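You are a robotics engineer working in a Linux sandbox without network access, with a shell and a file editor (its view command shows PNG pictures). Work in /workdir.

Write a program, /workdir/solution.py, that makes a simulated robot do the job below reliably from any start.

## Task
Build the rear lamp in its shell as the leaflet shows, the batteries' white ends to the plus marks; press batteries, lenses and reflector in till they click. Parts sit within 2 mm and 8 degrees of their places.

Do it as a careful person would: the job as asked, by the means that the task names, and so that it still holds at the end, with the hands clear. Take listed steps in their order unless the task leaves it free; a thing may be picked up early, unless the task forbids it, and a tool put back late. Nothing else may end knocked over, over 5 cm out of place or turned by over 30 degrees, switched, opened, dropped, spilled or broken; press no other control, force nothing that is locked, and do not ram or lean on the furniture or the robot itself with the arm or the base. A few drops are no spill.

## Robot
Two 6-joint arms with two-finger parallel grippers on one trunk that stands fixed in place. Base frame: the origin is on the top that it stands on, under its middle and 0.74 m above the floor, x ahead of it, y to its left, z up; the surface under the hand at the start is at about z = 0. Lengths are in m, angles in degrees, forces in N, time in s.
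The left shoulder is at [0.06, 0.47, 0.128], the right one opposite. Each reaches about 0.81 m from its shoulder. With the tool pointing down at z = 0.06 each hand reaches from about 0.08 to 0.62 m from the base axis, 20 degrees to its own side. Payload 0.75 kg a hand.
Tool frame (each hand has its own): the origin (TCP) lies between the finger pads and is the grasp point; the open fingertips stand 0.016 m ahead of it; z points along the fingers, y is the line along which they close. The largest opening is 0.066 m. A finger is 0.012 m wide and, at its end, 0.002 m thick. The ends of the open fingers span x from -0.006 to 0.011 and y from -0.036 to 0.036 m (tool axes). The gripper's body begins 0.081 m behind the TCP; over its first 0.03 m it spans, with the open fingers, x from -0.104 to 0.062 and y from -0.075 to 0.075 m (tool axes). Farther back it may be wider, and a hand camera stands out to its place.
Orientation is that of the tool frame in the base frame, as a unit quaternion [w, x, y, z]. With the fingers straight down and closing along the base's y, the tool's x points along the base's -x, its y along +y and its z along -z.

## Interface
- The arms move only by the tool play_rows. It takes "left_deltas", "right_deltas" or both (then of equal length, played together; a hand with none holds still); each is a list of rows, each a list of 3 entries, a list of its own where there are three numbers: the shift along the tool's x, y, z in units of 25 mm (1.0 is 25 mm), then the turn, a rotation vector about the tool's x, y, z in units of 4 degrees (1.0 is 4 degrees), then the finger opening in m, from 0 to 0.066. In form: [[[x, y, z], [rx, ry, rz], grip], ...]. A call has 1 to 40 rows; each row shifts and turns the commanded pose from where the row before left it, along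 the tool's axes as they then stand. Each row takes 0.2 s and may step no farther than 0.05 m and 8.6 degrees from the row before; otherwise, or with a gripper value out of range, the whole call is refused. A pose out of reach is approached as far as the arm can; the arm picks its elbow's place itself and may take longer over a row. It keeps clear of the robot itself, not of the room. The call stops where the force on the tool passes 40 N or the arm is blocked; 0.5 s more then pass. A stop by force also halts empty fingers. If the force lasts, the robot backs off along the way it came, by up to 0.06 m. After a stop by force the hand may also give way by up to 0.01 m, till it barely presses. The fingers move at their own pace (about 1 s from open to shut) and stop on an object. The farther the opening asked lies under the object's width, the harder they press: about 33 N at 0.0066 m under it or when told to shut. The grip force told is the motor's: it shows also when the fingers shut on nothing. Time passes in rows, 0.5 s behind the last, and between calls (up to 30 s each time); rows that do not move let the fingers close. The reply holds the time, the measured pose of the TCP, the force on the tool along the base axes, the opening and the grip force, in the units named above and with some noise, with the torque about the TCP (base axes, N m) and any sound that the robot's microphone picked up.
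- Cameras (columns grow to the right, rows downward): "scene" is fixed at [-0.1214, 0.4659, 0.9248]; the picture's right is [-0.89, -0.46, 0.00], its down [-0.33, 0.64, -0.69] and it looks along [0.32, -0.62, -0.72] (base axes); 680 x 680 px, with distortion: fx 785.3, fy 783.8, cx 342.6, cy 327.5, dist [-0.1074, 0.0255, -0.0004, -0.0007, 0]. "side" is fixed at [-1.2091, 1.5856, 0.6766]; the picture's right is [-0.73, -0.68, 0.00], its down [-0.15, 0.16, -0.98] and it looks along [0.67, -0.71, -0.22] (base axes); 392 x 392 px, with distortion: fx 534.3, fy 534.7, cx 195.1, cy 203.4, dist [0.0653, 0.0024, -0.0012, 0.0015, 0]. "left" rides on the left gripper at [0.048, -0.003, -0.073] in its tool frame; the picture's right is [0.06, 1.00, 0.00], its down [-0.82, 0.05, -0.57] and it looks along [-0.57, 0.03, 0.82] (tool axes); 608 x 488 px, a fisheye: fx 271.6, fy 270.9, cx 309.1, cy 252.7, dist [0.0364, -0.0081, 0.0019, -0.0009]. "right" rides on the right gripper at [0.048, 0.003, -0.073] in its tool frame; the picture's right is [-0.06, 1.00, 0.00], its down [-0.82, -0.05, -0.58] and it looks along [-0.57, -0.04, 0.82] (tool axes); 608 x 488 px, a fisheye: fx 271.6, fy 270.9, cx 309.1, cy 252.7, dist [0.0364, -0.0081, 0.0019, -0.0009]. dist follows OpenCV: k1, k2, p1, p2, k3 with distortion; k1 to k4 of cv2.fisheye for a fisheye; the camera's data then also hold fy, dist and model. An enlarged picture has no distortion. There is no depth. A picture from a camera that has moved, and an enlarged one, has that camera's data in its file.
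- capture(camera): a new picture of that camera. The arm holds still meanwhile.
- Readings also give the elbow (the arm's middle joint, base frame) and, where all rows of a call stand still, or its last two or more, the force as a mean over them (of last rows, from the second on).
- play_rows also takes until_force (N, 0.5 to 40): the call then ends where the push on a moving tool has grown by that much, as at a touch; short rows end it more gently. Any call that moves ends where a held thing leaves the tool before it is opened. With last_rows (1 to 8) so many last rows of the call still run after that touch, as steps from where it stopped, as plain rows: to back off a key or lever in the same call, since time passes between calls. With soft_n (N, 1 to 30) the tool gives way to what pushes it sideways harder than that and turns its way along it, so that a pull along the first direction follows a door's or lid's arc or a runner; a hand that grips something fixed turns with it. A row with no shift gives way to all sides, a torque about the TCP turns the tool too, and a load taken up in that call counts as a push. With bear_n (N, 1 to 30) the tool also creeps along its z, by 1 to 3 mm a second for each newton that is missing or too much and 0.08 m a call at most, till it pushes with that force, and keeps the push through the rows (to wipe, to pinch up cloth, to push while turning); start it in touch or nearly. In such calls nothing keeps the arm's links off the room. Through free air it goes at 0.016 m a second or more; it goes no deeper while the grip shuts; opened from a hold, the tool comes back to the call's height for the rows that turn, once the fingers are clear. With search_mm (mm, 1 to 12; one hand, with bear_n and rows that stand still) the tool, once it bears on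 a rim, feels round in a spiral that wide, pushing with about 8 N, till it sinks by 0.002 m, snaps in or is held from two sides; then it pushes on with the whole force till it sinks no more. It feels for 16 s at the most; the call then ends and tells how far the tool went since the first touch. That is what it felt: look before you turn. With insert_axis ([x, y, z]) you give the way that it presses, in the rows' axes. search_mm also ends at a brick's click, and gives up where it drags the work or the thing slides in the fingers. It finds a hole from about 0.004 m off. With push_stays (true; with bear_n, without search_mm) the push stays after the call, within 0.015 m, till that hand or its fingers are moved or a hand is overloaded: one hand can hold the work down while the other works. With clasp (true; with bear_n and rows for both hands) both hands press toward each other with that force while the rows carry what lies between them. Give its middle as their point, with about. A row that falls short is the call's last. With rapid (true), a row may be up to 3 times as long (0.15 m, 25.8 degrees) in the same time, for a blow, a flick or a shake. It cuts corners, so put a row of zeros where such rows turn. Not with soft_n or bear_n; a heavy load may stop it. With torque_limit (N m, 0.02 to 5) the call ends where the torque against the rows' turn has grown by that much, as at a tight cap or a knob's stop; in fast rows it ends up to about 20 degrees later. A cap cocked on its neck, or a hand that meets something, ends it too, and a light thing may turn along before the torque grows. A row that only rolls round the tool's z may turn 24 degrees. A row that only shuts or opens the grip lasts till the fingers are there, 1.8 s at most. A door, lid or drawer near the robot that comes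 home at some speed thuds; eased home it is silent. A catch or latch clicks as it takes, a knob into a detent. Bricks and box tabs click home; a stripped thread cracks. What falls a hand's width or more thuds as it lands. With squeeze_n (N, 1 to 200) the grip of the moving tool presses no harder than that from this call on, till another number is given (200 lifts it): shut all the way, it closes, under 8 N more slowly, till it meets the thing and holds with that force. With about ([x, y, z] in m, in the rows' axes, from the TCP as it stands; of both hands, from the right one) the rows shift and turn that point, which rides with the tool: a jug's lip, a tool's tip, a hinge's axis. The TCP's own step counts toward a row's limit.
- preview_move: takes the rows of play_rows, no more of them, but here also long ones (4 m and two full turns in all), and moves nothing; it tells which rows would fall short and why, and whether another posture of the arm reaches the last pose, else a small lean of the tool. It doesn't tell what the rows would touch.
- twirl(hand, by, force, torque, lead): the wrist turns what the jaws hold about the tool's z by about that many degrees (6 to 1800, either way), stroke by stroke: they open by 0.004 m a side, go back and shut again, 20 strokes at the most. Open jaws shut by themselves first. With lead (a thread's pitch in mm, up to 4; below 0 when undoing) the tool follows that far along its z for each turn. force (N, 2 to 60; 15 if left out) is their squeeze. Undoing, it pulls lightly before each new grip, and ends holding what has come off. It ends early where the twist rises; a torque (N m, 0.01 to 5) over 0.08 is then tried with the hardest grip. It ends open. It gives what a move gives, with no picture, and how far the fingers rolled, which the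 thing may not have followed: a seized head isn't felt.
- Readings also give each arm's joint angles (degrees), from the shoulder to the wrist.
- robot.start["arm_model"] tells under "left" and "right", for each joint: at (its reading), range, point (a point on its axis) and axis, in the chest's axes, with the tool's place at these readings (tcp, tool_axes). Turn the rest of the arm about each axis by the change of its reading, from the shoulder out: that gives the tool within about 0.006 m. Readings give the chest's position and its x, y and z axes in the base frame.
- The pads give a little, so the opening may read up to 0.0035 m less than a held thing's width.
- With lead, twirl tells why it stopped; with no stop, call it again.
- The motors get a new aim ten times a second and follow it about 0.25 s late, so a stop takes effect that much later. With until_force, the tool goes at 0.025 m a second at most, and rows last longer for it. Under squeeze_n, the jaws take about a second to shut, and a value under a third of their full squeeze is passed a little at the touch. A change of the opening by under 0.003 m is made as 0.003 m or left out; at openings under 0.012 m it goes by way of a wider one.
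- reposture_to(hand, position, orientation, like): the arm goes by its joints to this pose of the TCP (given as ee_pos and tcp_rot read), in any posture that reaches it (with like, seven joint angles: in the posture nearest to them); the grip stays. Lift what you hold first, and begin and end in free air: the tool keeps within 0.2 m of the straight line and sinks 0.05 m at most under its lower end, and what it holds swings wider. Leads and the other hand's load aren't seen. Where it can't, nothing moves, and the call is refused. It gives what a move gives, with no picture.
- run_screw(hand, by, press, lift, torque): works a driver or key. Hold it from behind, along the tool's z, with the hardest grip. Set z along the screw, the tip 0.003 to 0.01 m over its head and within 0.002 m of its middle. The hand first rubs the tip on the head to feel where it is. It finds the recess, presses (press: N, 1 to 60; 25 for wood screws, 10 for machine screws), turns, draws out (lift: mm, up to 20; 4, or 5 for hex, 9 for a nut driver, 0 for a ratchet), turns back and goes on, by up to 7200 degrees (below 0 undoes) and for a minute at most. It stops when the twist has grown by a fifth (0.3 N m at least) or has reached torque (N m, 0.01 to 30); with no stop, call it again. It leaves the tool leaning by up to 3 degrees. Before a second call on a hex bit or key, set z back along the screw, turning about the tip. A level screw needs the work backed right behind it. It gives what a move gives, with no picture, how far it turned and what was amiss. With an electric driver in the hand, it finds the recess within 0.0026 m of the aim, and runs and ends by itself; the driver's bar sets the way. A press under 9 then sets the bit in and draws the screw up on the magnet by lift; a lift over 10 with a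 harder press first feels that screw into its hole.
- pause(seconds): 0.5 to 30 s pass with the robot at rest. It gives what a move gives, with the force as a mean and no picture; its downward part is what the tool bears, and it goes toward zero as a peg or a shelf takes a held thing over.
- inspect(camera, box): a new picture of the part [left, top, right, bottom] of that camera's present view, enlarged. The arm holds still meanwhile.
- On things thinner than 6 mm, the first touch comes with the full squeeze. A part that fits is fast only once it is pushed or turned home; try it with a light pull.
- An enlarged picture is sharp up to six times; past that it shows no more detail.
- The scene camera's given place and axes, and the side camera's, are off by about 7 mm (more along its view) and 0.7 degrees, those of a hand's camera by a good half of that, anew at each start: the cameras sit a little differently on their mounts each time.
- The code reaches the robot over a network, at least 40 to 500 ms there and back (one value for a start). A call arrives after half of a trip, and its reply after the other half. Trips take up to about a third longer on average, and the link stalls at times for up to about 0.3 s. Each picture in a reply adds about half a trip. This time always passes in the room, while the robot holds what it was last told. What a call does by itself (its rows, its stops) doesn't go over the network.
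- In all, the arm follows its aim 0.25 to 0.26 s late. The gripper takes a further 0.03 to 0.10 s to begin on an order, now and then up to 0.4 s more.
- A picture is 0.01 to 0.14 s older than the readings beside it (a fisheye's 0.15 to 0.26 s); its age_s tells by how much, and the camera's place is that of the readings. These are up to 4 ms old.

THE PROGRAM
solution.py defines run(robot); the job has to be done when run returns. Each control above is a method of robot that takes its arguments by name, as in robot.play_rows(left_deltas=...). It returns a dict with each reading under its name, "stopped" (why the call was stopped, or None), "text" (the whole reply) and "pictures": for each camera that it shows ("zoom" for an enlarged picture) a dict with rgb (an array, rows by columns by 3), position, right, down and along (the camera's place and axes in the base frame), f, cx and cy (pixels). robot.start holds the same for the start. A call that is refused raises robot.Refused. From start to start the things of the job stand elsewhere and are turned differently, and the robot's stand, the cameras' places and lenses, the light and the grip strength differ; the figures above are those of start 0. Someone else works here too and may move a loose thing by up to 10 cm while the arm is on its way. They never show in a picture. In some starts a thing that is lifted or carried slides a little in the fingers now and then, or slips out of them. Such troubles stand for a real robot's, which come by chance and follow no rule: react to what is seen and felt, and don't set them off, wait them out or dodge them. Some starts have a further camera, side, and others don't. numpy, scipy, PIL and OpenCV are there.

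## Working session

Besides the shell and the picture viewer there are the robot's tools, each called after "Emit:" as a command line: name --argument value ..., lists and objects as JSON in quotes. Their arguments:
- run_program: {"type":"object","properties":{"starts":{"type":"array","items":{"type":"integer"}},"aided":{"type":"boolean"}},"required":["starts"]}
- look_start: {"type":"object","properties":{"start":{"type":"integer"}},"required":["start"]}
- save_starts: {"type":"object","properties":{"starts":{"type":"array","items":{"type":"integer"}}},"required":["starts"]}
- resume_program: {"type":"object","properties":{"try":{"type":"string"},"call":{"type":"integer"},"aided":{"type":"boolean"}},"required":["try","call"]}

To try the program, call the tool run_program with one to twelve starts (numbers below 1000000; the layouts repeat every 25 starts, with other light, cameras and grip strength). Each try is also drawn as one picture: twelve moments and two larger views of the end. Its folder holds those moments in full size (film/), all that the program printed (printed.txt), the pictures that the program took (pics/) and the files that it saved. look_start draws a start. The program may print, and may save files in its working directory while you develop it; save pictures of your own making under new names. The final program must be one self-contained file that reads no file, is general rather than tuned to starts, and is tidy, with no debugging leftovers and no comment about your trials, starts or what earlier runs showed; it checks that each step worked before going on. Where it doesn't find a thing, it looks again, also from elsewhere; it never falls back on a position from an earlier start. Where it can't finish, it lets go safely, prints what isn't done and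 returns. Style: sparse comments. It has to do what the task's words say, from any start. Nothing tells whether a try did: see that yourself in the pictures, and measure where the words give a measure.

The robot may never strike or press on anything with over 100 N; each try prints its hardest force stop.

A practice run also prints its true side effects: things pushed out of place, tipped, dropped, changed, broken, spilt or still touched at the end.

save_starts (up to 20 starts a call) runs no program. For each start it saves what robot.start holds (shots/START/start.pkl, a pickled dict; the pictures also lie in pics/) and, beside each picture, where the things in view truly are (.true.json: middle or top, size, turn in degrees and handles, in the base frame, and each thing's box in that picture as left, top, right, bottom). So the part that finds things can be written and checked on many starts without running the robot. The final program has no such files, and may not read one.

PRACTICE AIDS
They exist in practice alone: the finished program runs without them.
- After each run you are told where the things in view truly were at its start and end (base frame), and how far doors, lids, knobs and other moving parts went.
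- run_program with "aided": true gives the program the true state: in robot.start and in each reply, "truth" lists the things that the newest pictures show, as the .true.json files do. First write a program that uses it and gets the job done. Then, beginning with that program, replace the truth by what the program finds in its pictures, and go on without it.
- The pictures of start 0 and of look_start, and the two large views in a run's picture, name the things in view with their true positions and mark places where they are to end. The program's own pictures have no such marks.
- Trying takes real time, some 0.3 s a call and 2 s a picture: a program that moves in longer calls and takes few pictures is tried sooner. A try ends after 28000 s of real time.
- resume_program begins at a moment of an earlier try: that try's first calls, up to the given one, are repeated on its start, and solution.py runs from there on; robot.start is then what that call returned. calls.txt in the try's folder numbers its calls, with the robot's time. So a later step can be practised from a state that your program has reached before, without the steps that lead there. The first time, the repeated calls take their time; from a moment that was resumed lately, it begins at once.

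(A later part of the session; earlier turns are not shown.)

View /workdir/v/inner.png

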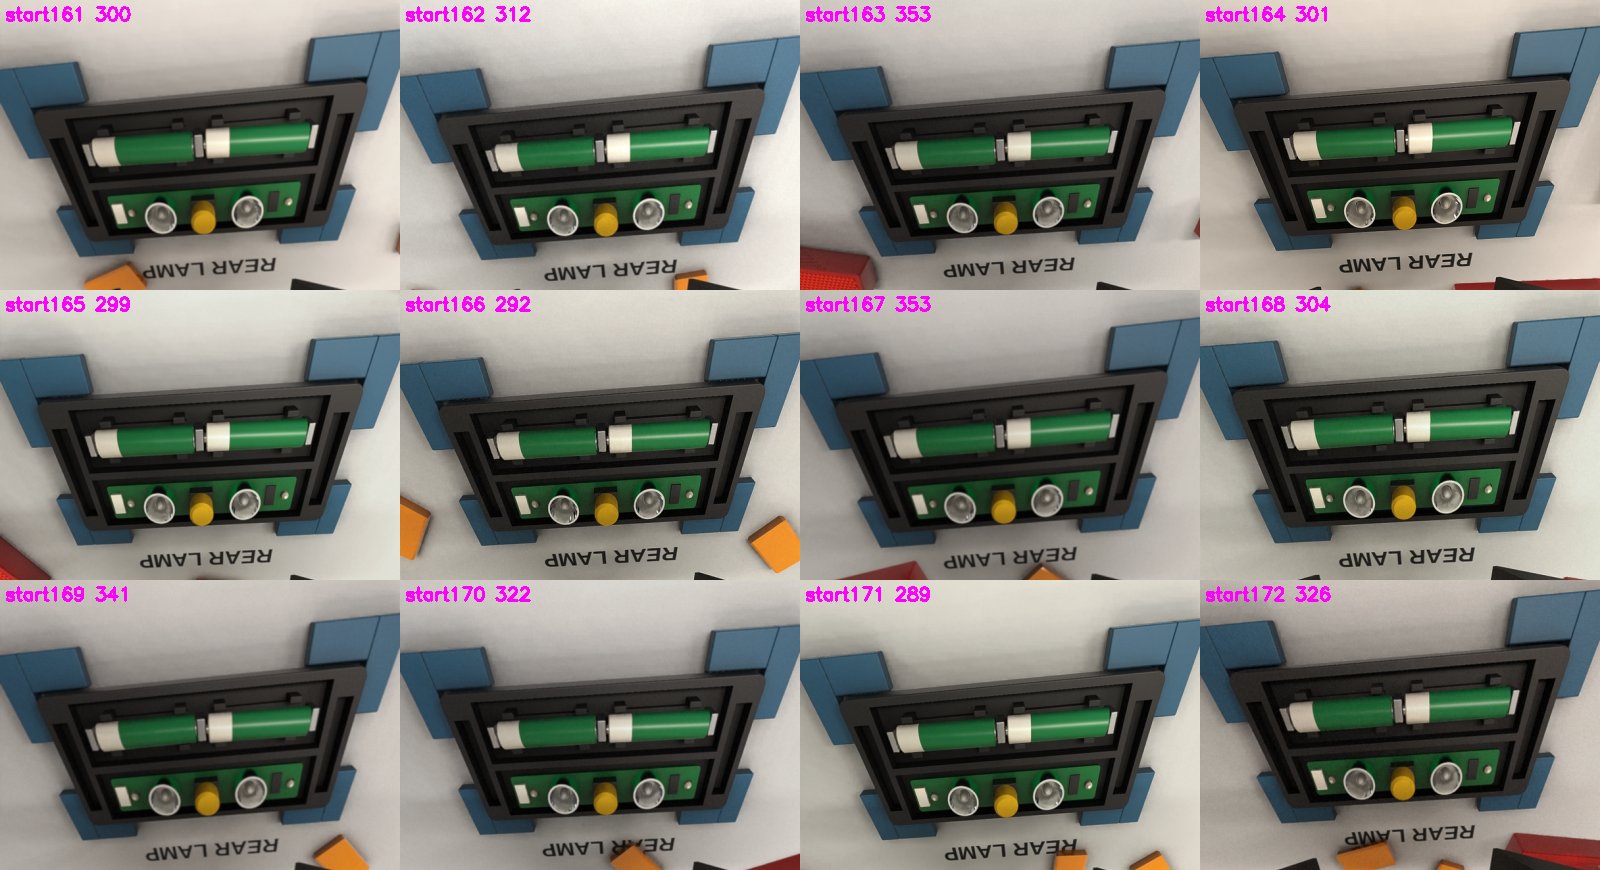

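```bash
cd /workdir; grep -v preview runs/062_start169/log.txt | awk '$1>=96 && $1<=104' | cut -c1-200 | head -70; grep -n "held 0\.[0-3]" runs/062_start169/log.txt | cut -c1-160; cat src/f_plan.py
```

```text
 96   held 0.57 [-0.15 -0.13  0.62 -0.06 -0.86 -0.18]
 96   held 0.57 [-0.16 -0.14  0.65 -0.04 -0.88 -0.18]
 96   held 0.57 [-0.16 -0.14  0.65 -0.04 -0.88 -0.18]
 96     low 26.68 [-0.19 -0.4   0.81  0.17  0.02] [-0.1 -0.7  2.6]
 96     low 24.18 [ 0.16 -0.26 -0.06 -0.23 -0.01] [-4.5 -5.1 -0.1]
 96     low 22.69 [ 0.34 -0.2  -0.15 -0.17 -0.  ] [1.  2.2 2.3]
 96     low 21.21 [ 0.94 -1.02  0.19 -0.01 -0.03] [0.9 0.9 3.6]
 96     low 17.62 [-0.09 -0.35  0.05  0.1  -0.01] [ 0.4 -0.6  2. ]
 96     low 16.51 [ 0.43 -0.05  0.14 -0.   -0.02] [ 0.2 -0.2  2.5]
 96     low 13.81 [ 0.68 -0.48 -0.34 -0.13  0.31] [ 0.4 -1.1  2. ]
 96     low 12.92 [-0.18  0.2  -0.09  0.07  0.11] [0.4 1.  2.7]
 96     low 9.80 [-0.   -0.63 -0.13  0.2  -0.05] [0.4 0.6 3.3]
 96     low 8.29 [ 0.68  0.52  0.06  0.01 -0.05] [1.4 0.4 3.2]
 96     low 8.29 [ 0.68  0.52  0.06  0.01 -0.05] [1.4 0.4 3.2]
 96     low 7.57 [ 1.02  0.63  0.17 -0.18 -0.1 ] [ 0.9 -0.4  6. ]
 96     low 7.26 [ 1.47  1.15  0.31 -0.32 -0.1 ] [-0.9 -1.3  8.3]
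 96     low 6.88 [ 1.27  1.14  0.31 -0.31 -0.09] [ 0.1 -0.3  7.3]
 96     low 6.29 [-0.27 -0.13 -0.19  0.19 -0.1 ] [-5.  -3.9  0.7]
 96     low 5.16 [-0.42  0.48 -0.06  0.08  0.13] [0. 0. 3.]
 96     low 1.56 [-0.36  0.57  0.08 -0.14 -0.02] [1.  0.7 3.1]
 96     low 0.46 [-0.42  0.39  0.16 -0.24 -0.03] [1.7 2.  6.9]
 97   held 0.64 [ 0.58 -0.27 -1.18  0.2   0.28  0.01]
 97   held 0.64 [ 0.58 -0.27 -1.2   0.2   0.28  0.01]
 97   held 0.64 [ 0.58 -0.27 -1.2   0.2   0.28  0.01]
 97   engaged [0.23 0.06 0.4 ] [-0.19 -0.13  1.64]
 97     low 0.46 [0. 0. 0. 0. 0.] [1.7 2.  6.9]
 97     low 0.16 [ 0.25  0.03  0.09 -0.11  0.21] [-0.9 -1.4 11.5]
 97     bear 12 [ 0.29  0.34 -0.54  0.25 -0.27  0.22] [ 0.5 -0.4 19.2]
 97    REPLY ['heard: snap'] None
 97     bear 16 [ 0.2  -0.16 -1.35  0.2  -0.24  0.3 ] [ 0.8  0.4 23.6]
 98   ways [(0.14, [-0.0, 0.0, 1.0])]
 98   marks [0.   0.   0.   0.   2.43 0.35 0.   0.  ] [12, 12, 16, 14]
 98 reflector [ 116.07 -319.32   11.79] cost inf tilt 179.48
 98   restage 2.98 0.01
 99   over 0.60 [-0.38 -0.24 -0.04  0.15  0.67 -0.03]
 99   at [-1.18 -0.17  0.78  0.36  0.28  0.05] [-0.8  1.8  4.3]
 99   at [ 0.1  -0.5  -0.83 -0.49 -0.23 -0.25] [ 0.4  5.7 -1.7]
 99   at [-0.29 -0.05 -0.45 -0.31 -0.06 -0.16] [ 0.4 -3.4  0.2]
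 99   width 22.90 32.90 [ 0.44 -0.45 -0.34 -0.42  0.13 -0.07]
100   held 0.62 [-0.14  0.05  0.1  -0.34  0.41  0.14]
100   held 0.62 [-0.15  0.05  0.09 -0.34  0.48  0.14]
100   held 0.62 [-0.15  0.05  0.09 -0.33  0.48  0.14]
101   held 0.56 [ 0.03  0.   -0.2  -0.16 -0.61 -0.22]
101   held 0.56 [ 0.05 -0.   -0.19 -0.16 -0.72 -0.23]
101   held 0.56 [ 0.05 -0.01 -0.18 -0.16 -0.76 -0.23]
101     low 16.58 [-2.87  4.02 -0.02 -0.56 -0.05] [1.2 1.2 3.8]
101     low 12.48 [-0.64  0.07  0.18  0.06  0.12] [-0.1 -0.6  2.4]
101     low 9.96 [-0.32 -0.16  0.04  0.09  0.18] [ 0.2 -0.2  3.4]
101     low 8.84 [ 0.02  0.03  0.15 -0.02  0.21] [1.7 1.3 3.2]
101     low 5.62 [ 0.81 -0.76  0.04  0.07  0.13] [-0.2  0.2  1.7]
101     low 3.20 [ 1.45 -0.74  0.03 -0.18 -0.1 ] [0.6 0.  3.7]
101     low 1.87 [ 0.56  0.05  0.08 -0.17 -0.1 ] [1.4 0.6 3.7]
101     low 0.50 [-0.24  0.07  0.04 -0.1  -0.11] [-2.6 -2.9  6.6]
101     low 0.41 [-0.16  0.16  0.03  0.01 -0.06] [-2.2 -3.9 12.1]
101     low 0.41 [-0.16  0.25  0.05 -0.01 -0.  ] [-1.5 -4.3 11.9]
101     low 0.41 [-0.16  0.33  0.09 -0.01  0.1 ] [-1.4 -2.3 12.5]
101     low 0.42 [-0.16  0.35  0.11 -0.01  0.09] [-1.  -2.7 12.4]
102   SLID -16 0.58 0.48
102   ways [(0.15, [-0.0, -0.0, 1.0])]
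102   SLID 4 0.54 0.47
102   SLID 8 0.55 0.54
102   marks [0.   0.   0.   0.   2.7  0.35 0.   0.  ] [18, 18, 16, 20]
102 reflector [ 244.52 -224.05   18.1 ] cost 0.19 tilt 2.08
103   over 0.71 [-1.69  0.12 -1.06  0.01  2.31  0.29]
103   at [-0.18  0.95 -0.91  0.05 -0.03 -0.14] [1.4 1.3 3.1]
103   at [ 1.2   0.71  1.09  0.32 -0.27  0.38] [-0.5 -0.7  1.7]
103   at [ 0.32  0.01 -0.92 -0.11 -0.03  0.26] [ 3.8  4.8 -2.8]
103   at [-0.73 -0.01 -0.49 -0.23  0.11 -0.15] [0.  1.1 3.1]
103   width 22.90 33.20 [-0.59  0.24  0.69 -0.08 -0.01 -0.25]
104   held 0.61 [-0.39 -0.1   2.04 -0.08 -1.94  0.17]
60: 21   held 0.17 [ 2.09  0.49 -1.39 -1.22 -1.92 -0.24]
62: 21   held 0.20 [ 5.71  0.64 -1.96 -1.33 -8.9   0.9 ]


# ---------------------------------------------------------------- choosing postures and ways

class Box:
    """Something in the way, which the fingers keep room from."""

    def __init__(self, T, low, high, room):
        self.T, self.low, self.high, self.room = T, np.array(low), np.array(high), room

    @property
    def middle(self):
        return carry(self.T, (self.low + self.high) / 2)

    def distance(self, points):
        out = abs(carry(inv(self.T), points) - (self.low + self.high) / 2) - (self.high - self.low) / 2
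        return norm(np.maximum(out, 0), axis=-1) + np.minimum(out.max(-1), 0)


class Part(Box):
    """A part, or what may be one: merit tells how well the pictures bear it out."""

    def __init__(self, kind, T, merit=1.0, room=5):
        super().__init__(T, kind.low, kind.high, room)
        self.kind, self.merit = kind, merit


@dataclass
class Move:
    cost: float = np.inf
    grasp: Grasp = None
    hold: np.ndarray = None  # the grip in the part's frame
    end: np.ndarray = None   # where the part goes


def trunk_gap(G):
    """How far the hand is from the trunk, a foot with a post that leans backward."""
    x, y, z = np.moveaxis(carry(G, OUTLINE), -1, 0)
    return (np.hypot(x + 0.58 * np.maximum(z - 100, 0), y) - np.interp(z, (45, 70, 110), (58, 46, 32))).min(-1)


def push_over(G):
    """Two poses by which a leaning hand pushes a part over: the upper finger comes onto it, and then draws off level."""
    down = -np.sign(G[2, 1]) * G[:3, 1]
    return shifted(G, 4.5 * down), shifted(G, 4.5 * down + 24 * unit(down * (1, 1, 0)))


class Planner:
    """Keeps the hand clear of the table, the parts, the robot's own posts and the leaflets behind the mat."""

    def __init__(self, arm, steps):
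        self.arm, self.body, self.steps = arm, arm.body, steps
        self.fixed, self.loose, self.strayed = [], [], pose()

    @property
    def shell(self):
        return self.body.fixture @ self.strayed

    @property
    def fitted(self):
        return [Part(step.kind, self.shell @ step.seat, room=2) for step in self.steps if step.placed]

    @property
    def likely(self):
        return [part for part in self.loose if part.merit > 0.3]

    def in_shell(self, part):
        return (abs(carry(inv(self.shell), part.middle)[:2]) < (30, 69)).all()

    def ground(self, kind, place):
        """The height of what a loose part lies on there: the bench, the shell's floor or the board."""
        x, y, _ = carry(inv(self.shell), place)
        if kind.long or abs(x) > 29 or abs(y) > 58:
            return self.shell[2, 3] - 2
        return self.shell[2, 3] + (BOARD_SEAT[2, 3] + 1.6 if x > 0 and self.steps[0].placed else FLOOR + 2)

    def clearance(self, G):
        points = carry(G, BULK)
        gaps = [points[..., 2] - 5, norm(points[..., :2] - self.arm.chain.points[0, :2], axis=-1) - 75]
        if self.body.fixture is not None:
            x, y, z = np.moveaxis(carry(inv(self.body.fixture), points), -1, 0)
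            gaps[0] = z
            gaps += [np.maximum(z - 30, np.maximum(abs(x) - 30, abs(y) - 70)), 0.9 * (self.back - 30 - points[..., 0]) + 0.45 * z]
        return np.minimum(np.min(gaps + [part.distance(points) for part in self.likely], axis=(0, -1)), trunk_gap(G))

    @property
    def back(self):
        """Where the leaflets stand."""
        return self.body.fixture[0, 3] + 190

    def costs(self, G):
        """The postures for a stack of grip poses, and how awkward each is."""
        q, room = self.body.reach(G)
        gap = self.clearance(G)
        elbow = q[..., 2] - np.clip(q[..., 2], STRETCHED, FOLDED)
        cost = np.maximum(1 - room / 15, 0) + 2 * np.maximum(1 - gap / 30, 0) ** 2 + (elbow / 15) ** 2
        return q, np.where((room > 2) & (gap > 6), cost, np.inf)

    def outward(self, G):
        """Away from the arm's own base or the trunk: of length one close to them, and nil farther off."""
        base, trunk = (G[:3, 3] - self.arm.chain.points[0]) * (1, 1, 0), G[:3, 3] * (1, 1, 0)
        return unit(base) * ramp(norm(base), 220, 150) + unit(trunk) * ramp(norm(trunk), 170, 110)

    def above(self, G, height):
        return shifted(G, max(height, 0) * Z + 0.8 * max(height - 12, 0) * self.outward(G))

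    def rise(self, q, height):
        """The postures from q up to that height. A stretched arm gets there by its shoulder."""
        G = self.body.grip(q)
        if q[2] > STRETCHED:
            with suppress(Unreachable):
                return self.arm.line(self.above(G, height - G[2, 3]), q)
        return [q - (0, max(height - G[2, 3], 0) / 9, 0, 0, 0, 0)]

    def allows(self, G):
        """Asks the robot whether it can come down to G, with room to spare from its own body."""
        near = shifted(G, -8 * self.outward(G))
        down = self.body.reach(np.array([self.above(near, height) for height in (60, 28, 12, 0)]))[0]
        over = np.linspace(self.arm.q, down[0], 5)[1:-1]
        return max(self.arm.preview(np.r_[over, down]), default=0) <= len(over)

    def way(self, postures):
        """Through these postures by the joints, at an even height."""
        path = np.concatenate([np.linspace(a, b, int(abs(b - a).max() / 4) + 2)[1:] for a, b in zip(postures, postures[1:])])
        G = self.body.grip(path)
        ends = self.body.grip(np.array([postures[0], postures[-1]]))[:, 2, 3]
        G[:, 2, 3] = np.maximum(G[:, 2, 3], np.linspace(*ends, len(path) + 1)[1:])
        lifted, reached = self.body.solve(G, path)
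        return list(np.where(reached[:, None], lifted, path)), self.clearance(G).min()

    def go(self, G):
        """Up, over and down to G."""
        arm = self.arm
        q, room = self.body.reach(G)
        if room < 0 or self.clearance(G) < 0:
            raise Unreachable('out of reach')
        now = arm.grip
        if norm(apart(G, now)[[0, 1, 3, 4, 5]]) < 12 and abs(q - arm.q).max() < 60:
            arm.follow(arm.line(G), 10)
            return
        up, down = self.rise(arm.q, TRAVEL), [q] + self.rise(q, TRAVEL)
        over, gap = self.way([up[-1], down[-1]])
        if gap < min(20, self.clearance(np.array([now, G])).min() - 2):
            hub = self.body.reach(pose(np.r_[MIDDLE, 115], hand_down(0)))[0]
            over = self.way([up[-1], np.r_[hub[:5], up[-1][5]], np.r_[hub[:5], q[5]], down[-1]])[0]
        arm.follow(up + over + down[-2::-1])

    def gaze(self, point, distance, pitch=0, yaw=None):
        """Goes where the camera sees the point from about that far, clear of the fingers."""
        options = np.array(list(product(range(-180, 180, 15), pitch + np.array([0, 15, -15, 30, -30, -45]), (1, 1.25, 1.6))))
        G = np.array([pose(point, hand_down(y, p)) @ pose(-CAMERA - far * distance * turn(Y, -8) @ Z) for y, p, far in options])
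        q, cost = self.costs(G)
        yaws, pitches, far = options.T
        cost += abs(pitches - pitch) / 15 + 10 * (far - 1) + np.where((G[:, 2, 3] < 38) | (q[:, 2] > FOLDED), np.inf, 0)
        cost += abs(q - self.arm.q).max(1) / 200 if yaw is None else abs(wrap(yaws - yaw)) / 30
        if not np.isfinite(cost.min()):
            raise Unreachable('nowhere to look from')
        self.go(G[cost.argmin()])

    def hold_costs(self, part, grasp, lean, taking):
        """The holds of a part where it lies (taking) or where it is to go, and how awkward each is."""
        G = part.T @ pose(R=turn(Z, grasp.skew * taking)) @ grasp.holds
        tips = carry(G, FINGER_TIP[:2])[..., 2].min(-1) - abs(G[..., 2, 1]) * grasp.width / 2
        lowest = part.middle[2] - 1.2 if part.kind is BOARD else part.kind.bottom(part.T) + 0.7
        G[..., 2, 3] += np.maximum(lowest - tips, 0) * taking
        tilt = np.degrees(np.arccos(np.clip(-G[..., 2, 2], -1, 1)))
        camera_low = -np.degrees(np.arcsin(G[..., 2, 0].clip(-1, 1)))
        able = (tilt < lean + 1) & (abs(G[..., 2, 1]) < 0.42) & (taking | (camera_low < 21))
        cost = np.where(able, (tilt / 30) ** 2 + 8 * abs(G[..., 2, 1]) + grasp.costs, np.inf)
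        if able.any():
            cost[able] += self.costs(G[able])[1] + self.costs(shifted(G[able], 35 * Z))[1] / 2
        if able.any() and (taking or lean > 20):
            cost[able] += self.crowding(part, grasp, G[able])
        return G, cost

    def crowding(self, part, grasp, G):
        """How much the things around a part are in the fingers' way."""
        corners = np.concatenate([finger_corners(grasp.width + gap, back)
                                  for gap, back in ((1, 0), (6, 0), (6, 7), (6, 14), (6, 22))])
        fingers = carry(G, np.r_[corners, (corners + np.roll(corners, 1, 1)) / 2].reshape(-1, 3))
        others = self.fixed + self.likely + [p for p in self.fitted if p.kind is not BOARD]
        if not self.in_shell(part):
            others.append(Box(self.shell, (-29, -68, 0), (29, 68, RIM), 3))
        elif self.steps[0].placed and (part.kind is CUP or part.kind is BUTTON and part.T[2, 2] < 0.7):
            others.append(Box(self.shell @ BOARD_SEAT, (-5.9, -5.9, 0), (5.9, 5.9, 11.6), 6))
        return sum(6 * np.clip(1 - other.distance(fingers).min(-1) / other.room, 0, 2) ** 2
                   for other in others if other is not part and other.distance(part.middle) < 40 + part.high.max())

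    def best_move(self, part, goal, grasp, lean, ask=True):
        """The hold that best suits both taking a part and putting it at the goal."""
        G, take = self.hold_costs(part, grasp, 52, True)
        put = self.hold_costs(Part(part.kind, goal), grasp, lean, False)[1]
        turns = grasp.spins[None] - grasp.spins[:, None]
        cost = np.where((turns % part.kind.fold == 0)[..., None], take[:, None] + put[None], np.inf)
        if part.kind is BOARD:
            cost[1::2] += 0.5
        for _ in range(80):
            a, b, k = np.unravel_index(cost.argmin(), cost.shape)
            if not ask or np.isinf(cost.min()) or self.allows(G[a, k]):
                return Move(cost.min(), grasp, inv(part.T) @ G[a, k], goal @ pose(R=turn(Z, turns[a, b])))
            cost[a, :, k] = np.inf
        return Move()

    def best_stage(self, part, goal, spots):
        """The move that lays a part down so that it can be taken for its goal, and the cost of the move after it."""
        kind, stages, best, least = part.kind, [], (Move(), np.inf), np.inf
        for spot, up in product(spots, kind.rests[:2 if kind.round else 1]):
            for yaw in range(0, 360, 360 if kind.round and up[2] else 20):
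                T = resting(kind, up, spot, yaw)
                stages.append((self.best_move(Part(kind, T), goal, kind.grasps[0], kind.lean, False).cost, T))
        for grasp, (after, T) in product(kind.grasps, sorted(stages, key=lambda stage: stage[0])):
            if after + 2 * grasp.costs.min() < least and after + self.best_move(part, T, grasp, 50, False).cost < least:
                move = self.best_move(part, T, grasp, 50)
                if after + move.cost < least:
                    best, least = (move, after), after + move.cost - 0.1
        return best

    def best_edge(self, part, hold, roll, spots):
        """Where to set a fallen part on its edge, with room for the hand to lean over and draw off; else where to lay it."""
        rolls, places, yaws = zip(*product((roll - 50 * np.sign(roll), roll), spots, range(0, 360, 15)))
        Ts = np.array([resting(part.kind, (Z @ turn(X, r)).round(9), p, yaw) for r, p, yaw in zip(rolls, places, yaws)])
        flanks = np.concatenate([np.linspace((0, 18 * side, 0), (0, 75 * side, -97), 9) for side in (-1, 1)])
        swept, cost = np.r_[part.kind.corners, carry(hold, flanks)], 10.0 * np.equal(rolls, roll)
        others = [p for p in self.fixed + self.likely + [Box(self.shell, (-29, -68, 0), (29, 68, 25), 3)] if p is not part]
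        for T in Ts, np.array([push_over(T @ hold)[1] @ inv(hold) for T in Ts]):
            gap = np.min([other.distance(carry(T, swept)) for other in others], axis=(0, 2))
            cost += self.costs(T @ hold)[1] + 4 * np.maximum(1 - gap / 16, 0) ** 2
        for k in np.argsort(cost)[:12]:
            if np.isfinite(cost[k]) and self.allows(Ts[k] @ hold):
                note('  edge', cost[k], Ts[k][:3, 3], heading(Ts[k][:3, 0]))  #D
                return Ts[k]
        raise Unreachable(f'there is no room to turn the {part.kind.name} over')
```

```bash
cd /workdir; sed -n 58,66p runs/062_start169/log.txt | cut -c1-150; ./final.sh; cp solution.py old/final3.py; cat src/h_job.py | grep -v '  #D$'
```

```text
 20   at [-0.17 -0.   -0.32 -0.08 -0.08  0.15] [ 2.2  2.2 -4.2]
 20   width 10.90 33.20 [ 0.99 -1.13 -2.14 -0.21  0.08 -0.04]
 21   held 0.17 [ 2.09  0.49 -1.39 -1.22 -1.92 -0.24]
 21   held 0.50 [  3.68   0.52  -1.26  -1.18 -17.54   4.17]
 21   held 0.20 [ 5.71  0.64 -1.96 -1.33 -8.9   0.9 ]
 22   shell 0.84 [-0.07 -0.2   0.23 -0.01  0.07 -0.01]
 23   held 0.61 [-0.27 -0.02 -0.19  0.22 -2.64  0.61]
 23   held 0.61 [-0.28 -0.02 -0.19  0.22 -2.81  0.62]
 23   held 0.61 [-0.28 -0.02 -0.19  0.22 -2.82  0.62]
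once: ['run', '__post_init__']
lines 1845 longest 130 over130 0


# ---------------------------------------------------------------- the job

class Job:
    def __init__(self, robot):
        self.robot, self.arm = robot, Arm(robot)
        self.steps = leaflet()
        self.body, self.plan = self.arm.body, Planner(self.arm, self.steps)
        self.step = self.part = self.grasp = self.held = self.shell = self.white = None

    @property
    def left(self):
        return [step for step in self.steps if not step.sure]

    # ---- the shell

    def overview(self, point, yaw=None):
        self.arm.opening = 66
        self.plan.gaze(point, 290, -5, yaw)
        return self.arm.look(around(point, 135) * (1, 1, 0) + point[2] * Z)

    def sweep(self, wide):
        """Views of the whole bench; a wide sweep takes in more of it, and from other sides."""
        for point in np.r_[SURVEY + (25, -35), OUTSKIRTS] if wide else SURVEY:
            try:
                yield self.overview(np.r_[point, 2], -120 if wide else None)
            except Unreachable:
                pass

    def find_shell(self):
        for view in chain(self.sweep(False), self.sweep(True)):
            guess = spot_shell(view)
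            if guess is not None:
                T, score = fit(FIXTURE, view, guess, doubt((4, 4, 12, 3, 3, 3)), [self.arm.fingers()], 6000)
                if score > 0.4:
                    T = facing(view, T)
                    self.white = mat_white(view, T)
                    self.body.first_seen = pose(T[:3, 3] * (1, 1, 0) + 4 * Z, turn(Z, heading(T[:3, 0])))
                    self.body.learn(self.arm.q, inv(view.camera) @ T)
                    return
        raise Trouble('the shell is not to be found')

    def covers(self):
        """What may hide edges in the shell."""
        parts = [(p.kind.shape, self.shell @ inv(self.plan.shell) @ p.T, 0.3) for p in self.plan.fitted]
        if self.part:
            parts.append((self.part.kind.shape, self.arm.grip @ self.held, 1.0))
        return parts + [self.arm.fingers()]

    def shell_view(self):
        return self.arm.look(carry(self.plan.shell, [(42 * x, 81 * y, 5) for x, y in CORNERS]))

    def see_shell(self, spread=2.5, tilt=0.1):
        """Measures the shell from where the camera is now."""
        plan, view = self.plan, self.shell_view()
        self.shell, best = plan.shell, 0
        covers, doubts = self.covers(), doubt((spread, spread, spread, tilt, tilt, 0.4 * spread))
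        for wide in (1, 3):
            T, score = fit(FIXTURE, view, plan.shell, wide * doubts, covers, 3000)
            if plan.fixed:
                T, score = fit(SHELL, view, T, doubt((0.6, 0.6, 0, 0, 0, 0.4)), covers, 600)
            if score > best:
                self.shell, best = T, score
            if best > 0.55:
                break
        if best < (0.43 if plan.fitted else 0.5):
            raise Trouble('the shell is not to be seen')
        if plan.fixed and best > 0.58 and norm(apart(self.shell, plan.shell)[:3]) > 4:
            plan.strayed = inv(self.body.fixture) @ self.shell
        return view

    def calibrate(self):
        """Learns the arm's true geometry from views of the shell."""
        arm, body = self.arm, self.body
        for yaw, pitch in (0, 10), (0, -15), (-60, 20), (-100, 0), (50, 25), (90, -15), (140, 10), (190, 0):
            try:
                self.plan.gaze(body.fixture[:3, 3], 170, pitch, yaw)
                view = self.see_shell(*((7, 2.8) if len(body.views) < 4 else (3, 1.2)))
                body.learn(arm.q, inv(view.camera) @ self.shell)
            except Trouble:
                continue
        if len(body.views) < 5:
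            raise Trouble('the shell is not to be measured')
        self.plan.fixed = [Box(body.fixture, (x - a, y - b, 0), (x + a, y + b, top), 2) for x, y, a, b, top in BLOCKS]

    def find_fingers(self):
        """Measures where the fingers are from the camera, whose place is least sure along its view."""
        arm, body, best = self.arm, self.body, 0
        edges, doubts = finger_edges(arm.width), doubt((4, 4, 4, 0.5, 0.5, 0.5))
        for place in (-110, 0, 90), (0, -140, 110), (0, 140, 110):
            self.plan.go(pose(carry(body.fixture, place), hand_down(0)))
            view = arm.look(around(arm.grip[:3, 3] - 15 * arm.grip[:3, 2], 45))
            guesses = [shifted(arm.grip, view.camera[:3, :3] @ d) for d in product((-3, 3), (-3, 3), (-16, -8, 0, 8, 16))]
            T, _ = max((fit(edges, view, guess, doubts, tries=4000) for guess in guesses), key=lambda found: found[1])
            T, score = fit(edges, view, T, doubts / 2)
            if score > best:
                body.fingers, best = inv(view.camera) @ T, score
            if best > 0.85:
                break
        if best < 0.6:
            raise Trouble('the fingers are not to be seen')

    # ---- loose parts

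    def scan(self, view, kind, thorough):
        """For each spot in a view where such a part may lie: its strength and the ways that it may lie."""
        sheet = Sheet(view, self.body.fixture[2, 3] - 2 + kind.level, self.white)
        for part in self.plan.fitted:
            sheet.blank(carry(part.T, part.kind.corners))
        if not thorough:
            sheet.blank(carry(self.plan.shell, list(product((-30, 30), (-69, 69), (0, RIM)))))
        for strength, place, yaw in spots(sheet, kind, thorough):
            if place[0] < self.plan.back - 20 * kind.long:
                rests = kind.rests if thorough else kind.rests[:1]
                ways = recognise(view, kind, rests, place, yaw, self.plan.ground(kind, place), [self.arm.fingers()])
                yield strength * (on_bare_ground(sheet, place) if kind is CUP else 1), ways

    def survey(self, missing=None):
        """Looks over the bench for the parts that are left, and thoroughly for a missing kind."""
        found = []
        for view in self.sweep(missing is not None):
            for kind in {step.kind for step in self.steps if not step.placed}:
                for strength, ways in self.scan(view, kind, kind is missing):
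                    found.append(Part(kind, ways[0].T, strength * ways[0].merit))
        self.plan.loose = sift(found)

    def close_up(self, part, yaw=None, pitch=10):
        self.arm.opening = 66
        self.plan.gaze(part.middle, 160 if part.kind.long else 135, 0 if yaw is None else pitch, yaw)
        return self.arm.look(around(part.middle, max(part.high.max() + 8, 25)))

    def examine(self, guess, thorough):
        """Looks closely for a part, from more sides while it is unclear if and how it lies there."""
        kind, yaw = guess.kind, None
        for _ in range(2 if guess.merit > 0.3 else 1):
            view, yaw = self.close_up(guess, yaw), heading(-self.arm.grip[:3, 0]) + 90
            found = [ways for strength, ways in self.scan(view, kind, thorough)
                     if strength > 0.25 and norm((ways[0].middle - guess.middle)[:2]) < (35 if kind.long else 20)]
            if found:
                break
        ways, yaw = max(found, key=lambda ways: ways[0].merit, default=[])[:3], yaw - 90
        for way in ways:
            way.merit = -oddness(kind, way.T)
        for more in 60, -60, 130, -130, None:
            for way in ways:
                way.T, score = polish(kind, view, way.T, [self.arm.fingers()])
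                way.merit += score - 0.47
            ways = by_merit(ways)
            ways = [way for way in ways if way.merit > max(ways[0].merit, 0) - 0.11]
            if not ways or len(ways) == 1 and ways[0].merit > 0.11 or more is None:
                break
            view = self.close_up(ways[0], yaw + more)
        if ways and ways[0].merit > 0:
            return self.identify(ways[0], view) if kind.colour == 'red' else Part(kind, ways[0].T)

    def identify(self, part, view):
        """Tells the lens from the reflector, and how it lies, by where its front is. A reflector on its front shows none."""
        kind, yaw, ground = part.kind, heading(part.T[:3, 0]), self.body.fixture[2, 3] - 2
        ways = [part.T, part.T @ pose(22 * Z, turn(X, 180))]
        ways += [way.T for way in recognise(view, REFLECTOR, (Y,), part.middle, yaw, ground, [self.arm.fingers()])]
        evidence = np.zeros((len(ways), 2))
        evidence[1, 1] = 0.35
        for more, pitch in (90, 35), (-90, 35), (60, 45), (-120, 45), (None, None):
            for k, T in enumerate(ways):
                evidence[k] += marks(view, fit(kind.shape, view, T, lying_doubt(kind, T, 1.5, 2, 1), [self.arm.fingers()])[0])
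            way, which = np.unravel_index(evidence.argmax(), evidence.shape)
            if more is None or np.diff(np.sort(evidence, None))[-1] > (1.6 if way else 0.8):
                return Part((LENS, REFLECTOR)[which], ways[way], min(evidence.max(), 1))
            view = self.close_up(part, yaw + more, pitch)

    def find(self, kind):
        plan = self.plan
        for search in range(4):
            if search:
                self.survey(kind if search > 1 else None)
            for guess in by_merit(p for p in plan.loose if p.kind is kind and (p.merit > 0.2 or search > 1)):
                plan.loose = [p for p in plan.loose if p is not guess]
                part = self.examine(guess, search > 1 or kind is not CUP)
                if part:
                    plan.loose = [p for p in plan.loose if part.distance(p.middle) > 2] + [part]
                    if part.kind is kind:
                        return part
        raise Lost(f'the {kind.name} is not to be found')

    # ---- handling

    def see_held(self, covers=()):
        """Measures how the part sits in the fingers."""
        kind, grip = self.part.kind, self.arm.grip
        view = self.arm.look(carry(grip @ self.held, kind.middle + 1.3 * (kind.corners - kind.middle)))
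        covers, best = [self.arm.fingers(), *covers], (grip @ self.held, 0)
        doubts = {wide: doubt((1.2 * wide, 0.3, 1.2 * wide, 0.7, 2.5 * wide, 0.7), inv(self.held)) for wide in (1, 3, 8)}
        for wide in doubts:
            T, score = fit(kind.shape, view, grip @ self.held, doubts[wide], covers, 1500 * wide)
            if score > best[1] + 0.04:
                best = T, score
        T, score = slide(kind, view, best, 1.3 * doubts[1], covers)
        if score < 0.35:
            raise Trouble(f'the {kind.name} is not to be seen in the fingers')
        self.held = inv(grip) @ T

    def descend(self, G, slack):
        """Brings the open fingers down round a part."""
        arm = self.arm
        arm.follow(arm.line(shifted(G, 11 * Z)), 6)
        arm.settle(shifted(G, 10 * Z), 1.2)
        arm.follow(arm.line(shifted(G, 0.8 * Z)), 3)
        for _ in range(6):
            miss = apart(G, arm.grip)
            if abs(miss[:3] * (1, 1, 1.3)).max() < 1 or arm.force[2] > 8:
                break
            arm.nudge(G)
        if arm.grip[2, 3] - G[2, 3] > slack:
            for tip in carry(arm.grip, finger_corners(arm.width, 0).mean(1)):
                self.plan.fixed.append(Box(pose(tip), (-2, -2, -6), (2, 2, 0), 3))
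            raise Trouble('something is in the way of the fingers')

    def take(self, part, move, gap):
        arm, kind, hold, width, skew = self.arm, part.kind, move.hold, move.grasp.width, move.grasp.skew
        arm.opening, arm.clicked = width + 14, False
        self.plan.go(self.plan.above(part.T @ hold, 28))
        if kind.press and self.plan.in_shell(part):
            self.see_shell()
        view = arm.look(carry(part.T, kind.middle + 1.2 * (kind.corners - kind.middle)) + around(0 * Z, 6))
        doubts, covers = lying_doubt(kind, part.T, 2, 2, 2), [arm.fingers()]
        T, score = slide(kind, view, fit(kind.shape, view, part.T, doubts, covers, 3000), doubts, covers)
        if score < 0.4:
            raise Trouble(f'the {kind.name} has gone')
        part.T, arm.opening = T @ pose(R=turn(Z, skew)), width + gap + 0.7 * abs(skew)
        self.descend(T @ hold, min(move.grasp.depth, 3) + 0.1)
        arm.open(0)
        if not -4 < arm.width - width < 1.5:
            raise Trouble(f'the fingers missed the {kind.name}')
        self.plan.loose = [p for p in self.plan.loose if p is not part]
        self.part, self.grasp = part, move.grasp
        self.held = pose(R=swing((inv(arm.grip) @ T @ hold)[:3, 1], Y)) @ inv(arm.grip) @ part.T
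        self.held[1, 3] -= carry(self.held, kind.middle)[1]
        if self.stuck():
            self.step.placed = True
            self.let_go()
            raise Fast(f'the {kind.name} holds fast in the shell')
        arm.follow(arm.line(self.plan.above(arm.grip, 25)), 8)
        self.see_held()

    def lower(self, goal, end, push):
        """Leads the grip down to that height over the goal, pushing no harder than that. Gives the height reached."""
        arm, patience = self.arm, 3 if push < 10 else 0
        for _ in range(30):
            off, firm = apart(arm.grip, goal)[:3], arm.force[2] > push
            patience -= firm
            if off[2] < end + 0.4 or patience < 0 or arm.clicked:
                break
            spared = np.clip(0.4 * off[:2], -0.25, 0.25)
            arm.nudge(shifted(goal, (*spared, off[2] if firm else max(off[2] - 2.5, end - 1))), 1.0)
        return off[2]

    def push(self, goal, end):
        """Presses a part straight down, harder and harder, till it clicks or the grip is at that height over the goal."""
        arm = self.arm
        self.lower(goal, end, 10)
        for force in range(12, 45, 4):
            if arm.clicked or norm(arm.force) > 33.5 or apart(arm.grip, goal)[2] < end + 0.4:
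                break
            arm.bear(force)

    def let_go(self):
        arm, kind = self.arm, self.part.kind
        arm.relax()
        self.part = None
        arm.open(self.grasp.width + kind.gap)
        for out in push_over(arm.grip) if abs(arm.grip[2, 1]) > 0.55 else [arm.grip @ pose(-7 * Z)]:
            arm.follow(arm.line(out), 3)
        arm.opening += 8
        arm.follow(arm.line(shifted(out, 16 * Z)), 6)

    def laying(self, T):
        """The grip that lays the held part at T, or as flat there as the hand can lean."""
        kind, middle = self.part.kind, carry(T, self.part.kind.middle)
        upright = rotvec(swing((T @ inv(self.held))[:3, 2], -Z))
        for share in np.linspace(0, 1, 9):
            leaning = pose(middle, turn(upright, share)) @ pose(-middle) @ T
            G = shifted(leaning, Z * (kind.bottom(T) - kind.bottom(leaning))) @ inv(self.held)
            if angle(G[:3, 2], -Z) < 56 and self.plan.clearance(G) > 3 and self.body.reach(G)[1] > 0:
                return G
        raise Unreachable(f'the {kind.name} cannot be laid down')

    def put_down(self, T):
        part, self.step.placed = self.part, False
        self.doubt_inside(4)
        self.plan.go(self.plan.above(self.laying(T), 14))
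        with suppress(Trouble):
            self.see_held()
        self.lower(self.laying(T), -1, 7)
        part.T, part.merit = self.arm.grip @ self.held, 2
        self.plan.loose.append(part)
        self.let_go()

    def free_places(self, part):
        fixture, room = self.body.fixture, norm(part.high - part.low) / 2 + 12
        return [spot for side in ((-70, 0, 0), (0, -130, 0), (30, 130, 0))
                for spot in free_spots(self.overview(carry(fixture, side)), fixture, self.white, min(room, 45))]

    def tip(self, part):
        """Turns a fallen part a quarter toward upright: sets it on its edge, and pushes it over."""
        roll = 90 * round(heading((part.T[2, 2], part.T[2, 1])) / 90)
        move = self.plan.best_move(part, part.T, fallen_grasp(roll), 52)
        if np.isinf(move.cost):
            raise Unreachable(f'the {part.kind.name} is out of reach')
        places = self.free_places(part) + [np.r_[part.middle[:2], part.kind.bottom(part.T)]]
        T = self.plan.best_edge(part, move.hold, roll, places)
        self.take(part, move, 7)
        self.put_down(T)

    def restage(self, part, goal, direct, gap):
        """Lays a part down where and how it can be taken for its goal, if that beats the direct way."""
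        move, after = self.plan.best_stage(part, goal, self.free_places(part))
        if move.cost + 1.5 < direct and after + 0.5 < direct:
            self.take(part, move, gap)
            self.put_down(move.end)
            return True
        if np.isinf(direct):
            raise Trouble(f'the {part.kind.name} is out of reach')

    def recover(self):
        """Frees the hand after a step went wrong. What it still holds goes back to where it lay."""
        arm = self.arm
        for last in False, False, True:
            with suppress(Trouble):
                arm.relax()
                if self.part and arm.width > self.grasp.width - 6 and not (last or arm.clicked or self.stuck()):
                    arm.follow(self.plan.rise(arm.q, 50), 4)
                    self.put_down(self.part.T)
                    return
                self.part = None
                arm.open(arm.width + 4)
                arm.follow(self.plan.rise(arm.q, 45), 6)
                return

    # ---- fitting

    def engaged(self, seat):
        """Whether the held part is on its way in, not caught on a rim and turned in the fingers."""
        kind = self.part.kind
        self.see_held([(SHELL, self.shell, 0.2)])
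        off = carry(self.arm.grip @ self.held, kind.corners) - carry(self.shell @ seat, kind.corners)
        level = off[:, 2].max() < kind.entry - 2.5 or kind.colour != 'red' and np.ptp(off[:, 2]) < 3.4
        return self.arm.clicked or level and np.ptp(off[:, :2], axis=0).max() < 3.4

    def tight(self, seat):
        """Whether the shell comes along when the held part is lifted a little. If so, both are set down again."""
        arm, grip = self.arm, self.arm.grip
        arm.relax()
        arm.follow(arm.line(shifted(arm.grip, 4 * Z)), 2)
        doubts = doubt((1, 1, 2.5, 1.5, 2.5, 1))
        T, score = fit(SHELL, self.shell_view(), shifted(self.shell, 1.5 * Z), doubts, self.covers(), 4000)
        fast = arm.clicked or score > 0.45 and apart(T @ seat, self.shell @ seat)[2] > 1.6
        if fast:
            arm.follow(arm.line(shifted(grip, 0.5 * Z)), 2)
        return fast

    def stuck(self):
        """Whether the held part sits in the shell and stays there under a light pull."""
        part = Part(self.part.kind, self.arm.grip @ self.held)
        T = inv(self.shell) @ part.T
        return bool(part.kind.press) and part.kind.bottom(T) < RIM and self.plan.in_shell(part) and self.tight(T)

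    def line_up(self, seat):
        """Brings the held part square over its seat, above all else. Gives the grip that seats it."""
        arm, kind = self.arm, self.part.kind
        for _ in range(4):
            self.see_shell()
            self.see_held()
            goal = self.shell @ seat @ inv(self.held)
            if np.isinf(self.plan.costs(goal)[1]):
                raise Trouble(f'the {kind.name} has turned in the fingers')
            off = apart(arm.grip, goal)
            low = off[2] < kind.hover - 3
            if low and norm(off[:2]) < 2.5 and norm(off[3:]) < 3:
                break
            if low or norm(off[:2]) > 3.5 or norm(off[3:]) > 4:
                arm.settle(shifted(goal, kind.hover * Z), 2.5, 3)
            self.lower(goal, kind.hover - 6, 7)
        return goal

    def insert(self, seat):
        arm, kind = self.arm, self.part.kind
        self.plan.go(shifted(self.plan.shell @ seat, (kind.hover + 2) * Z) @ inv(self.held))
        for bias in (0, 0), (0, 0), (-0.6, 0), (0, -0.8), (0.6, 0), (0, 0.8):
            goal = shifted(self.line_up(seat), (*bias, 0))
            for again in kind is not LENS, kind is not LENS, False:
                if self.lower(goal, kind.entry + 1, 7) > kind.entry + 2 or norm(apart(arm.grip, goal)[:2]) < 1.1 or not again:
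                    break
                arm.follow(arm.line(shifted(goal, (kind.entry + 10) * Z)), 4)
            # A deep hold of the reflector ends higher, or a finger would wedge between it and the lens.
            release = np.clip(18.8 - inv(self.held)[2, 3], 3, 5) if kind is REFLECTOR else kind.release
            height = self.lower(goal, max(release, 1), 7)
            if arm.clicked or height < max(kind.entry - 3.5, release + 0.5) and self.engaged(seat):
                break
            if kind.press and height < kind.entry - 0.5 and self.tight(seat):
                break
            arm.relax()
            arm.follow(arm.line(shifted(goal, kind.hover * Z)), 4)
        else:
            raise Trouble(f'the {kind.name} does not go in')
        goal = shifted(arm.grip, -Z * apart(arm.grip, goal)[2])
        if release < 0:
            self.push(goal, -4)
        else:
            self.lower(goal, release, 7)
        self.let_go()

    def see_fitted(self, kind, seat, yaw=0):
        """The part at or near its seat, or None."""
        self.arm.opening = 66
        self.plan.gaze(carry(self.plan.shell, seat[:3, 3]), 150, 15, yaw)
        view = self.see_shell()
        if not kind.long:
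            view = self.arm.look(around(carry(self.shell @ seat, kind.middle), kind.high.max() + 8))
        least, best = 0.45, None
        for wide in (1, 4):
            doubts = lying_doubt(kind, self.shell @ seat, 1.2 * wide, (1 if kind.long else 3) * wide, 2 * wide)
            T, score = fit(kind.shape, view, self.shell @ seat, doubts, self.covers() + [(SHELL, self.shell, 0.2)], 1500 * wide)
            if score > least:
                least, best = score + 0.06, Part(kind, self.plan.shell @ inv(self.shell) @ T, score)
        return best

    def seated(self, part, seat, height):
        """Whether a part lies square over its seat, and no higher than that."""
        if part is None:
            return False
        T, kind = inv(self.plan.shell) @ part.T, part.kind
        off = carry(T, kind.middle) - carry(seat, kind.middle)
        askew = angle(T[:3, 2], seat[:3, 2]) if kind.round else norm(apart(T, seat)[3:] * (0.6 if kind is BOARD else 1))
        return norm(off[:2]) < 1.8 and off[2] < height and askew < (4 if kind.long else 9)

    def press(self, part):
        arm, (opening, yaw) = self.arm, part.kind.press
        top = carry(part.T, part.kind.corners)[:, 2].max()
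        G = pose((*part.middle[:2], top), self.plan.shell[:3, :3] @ hand_down(yaw))
        arm.opening = opening
        self.plan.go(shifted(G, 14 * Z))
        self.push(G, -10)
        arm.relax()
        arm.follow(arm.line(shifted(arm.grip, 15 * Z)), 5)

    def doubt_inside(self, count):
        """Has the first parts checked again, as long as the lens does not hide them."""
        if not any(step.placed and step.kind is LENS for step in self.steps):
            for step in self.steps[:count]:
                step.sure = False

    def bring(self, step, part):
        """Takes a part and sets it in its seat, or else lays it down where that can be done."""
        kind, goal = step.kind, self.plan.shell @ step.seat
        if kind.colour == 'red' and part.T[2, 2] < 0.7:
            self.tip(part)
            step.tries -= 1
            return
        move = self.plan.best_move(part, goal, kind.grasps[0], kind.lean)
        in_shell = self.plan.in_shell(part)
        gap = kind.gap + 1 if in_shell else 7
        cost = np.inf if in_shell and kind.press else move.cost
        if cost > (5.5 if step.tries > 9 else 7) and self.restage(part, goal, cost, gap):
            step.tries -= 1
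            return
        self.take(part, move, gap)
        try:
            self.insert(inv(self.plan.shell) @ move.end)
        finally:
            step.placed, step.sure = True, bool(kind.press and self.arm.clicked)
            self.doubt_inside(4 if in_shell or step is self.steps[5] else kind in (CUP, BUTTON))

    def secure(self, step):
        """Checks the part in its seat and presses it till it clicks. One that sits wrongly is taken out again."""
        arm, kind, seat = self.arm, step.kind, step.seat
        step.placed, pushes = False, 2
        try:
            for yaw in 0, 70, -70:
                part = self.see_fitted(kind, seat, yaw)
                while kind.press and pushes and not arm.clicked and self.seated(part, seat, 5):
                    self.press(part)
                    part, pushes = self.see_fitted(kind, seat, yaw), pushes - 1
                step.sure = arm.clicked if kind.press else self.seated(part, seat, 2)
                if step.sure or not pushes:
                    break
        finally:
            step.placed = True
        if not step.sure:
            step.placed, step.tries = False, step.tries - 1
            try:
                if part:
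                    self.bring(step, part)
            except Fast:
                step.sure = not pushes and self.seated(part, seat, 2)
        elif kind is BOARD:
            for later, (_, seat) in zip(self.steps[1:], ON_BOARD):
                later.seat = pose((*carry(inv(self.plan.shell) @ part.T, seat[:3, 3])[:2], later.seat[2, 3]))

    def build(self):
        park_left(self.robot)
        self.find_shell()
        self.calibrate()
        self.find_fingers()
        self.survey()
        while self.left:
            step = self.step = self.left[0]
            if step.tries < 1:
                raise Trouble(f'the {step.kind.name} cannot be fitted')
            try:
                if step.placed:
                    self.secure(step)
                else:
                    self.bring(step, self.find(step.kind))
            except Lost:
                raise
            except Trouble as trouble:
                print(f'Trying again: {trouble}.')
                step.tries -= 1
                self.recover()

    def withdraw(self):
        self.arm.opening = 66
        self.plan.go(pose(np.r_[MIDDLE - (0, 120), 200], hand_down(0)))


def run(robot):
    job = Job(robot)
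    try:
        job.build()
        print('The rear lamp is built.')
    except (Trouble, robot.Refused) as trouble:
        print(f'Stopped: {trouble}. Not fitted: {", ".join(step.kind.name for step in job.left)}.')
        job.recover()
    with suppress(Trouble):
        job.withdraw()
```

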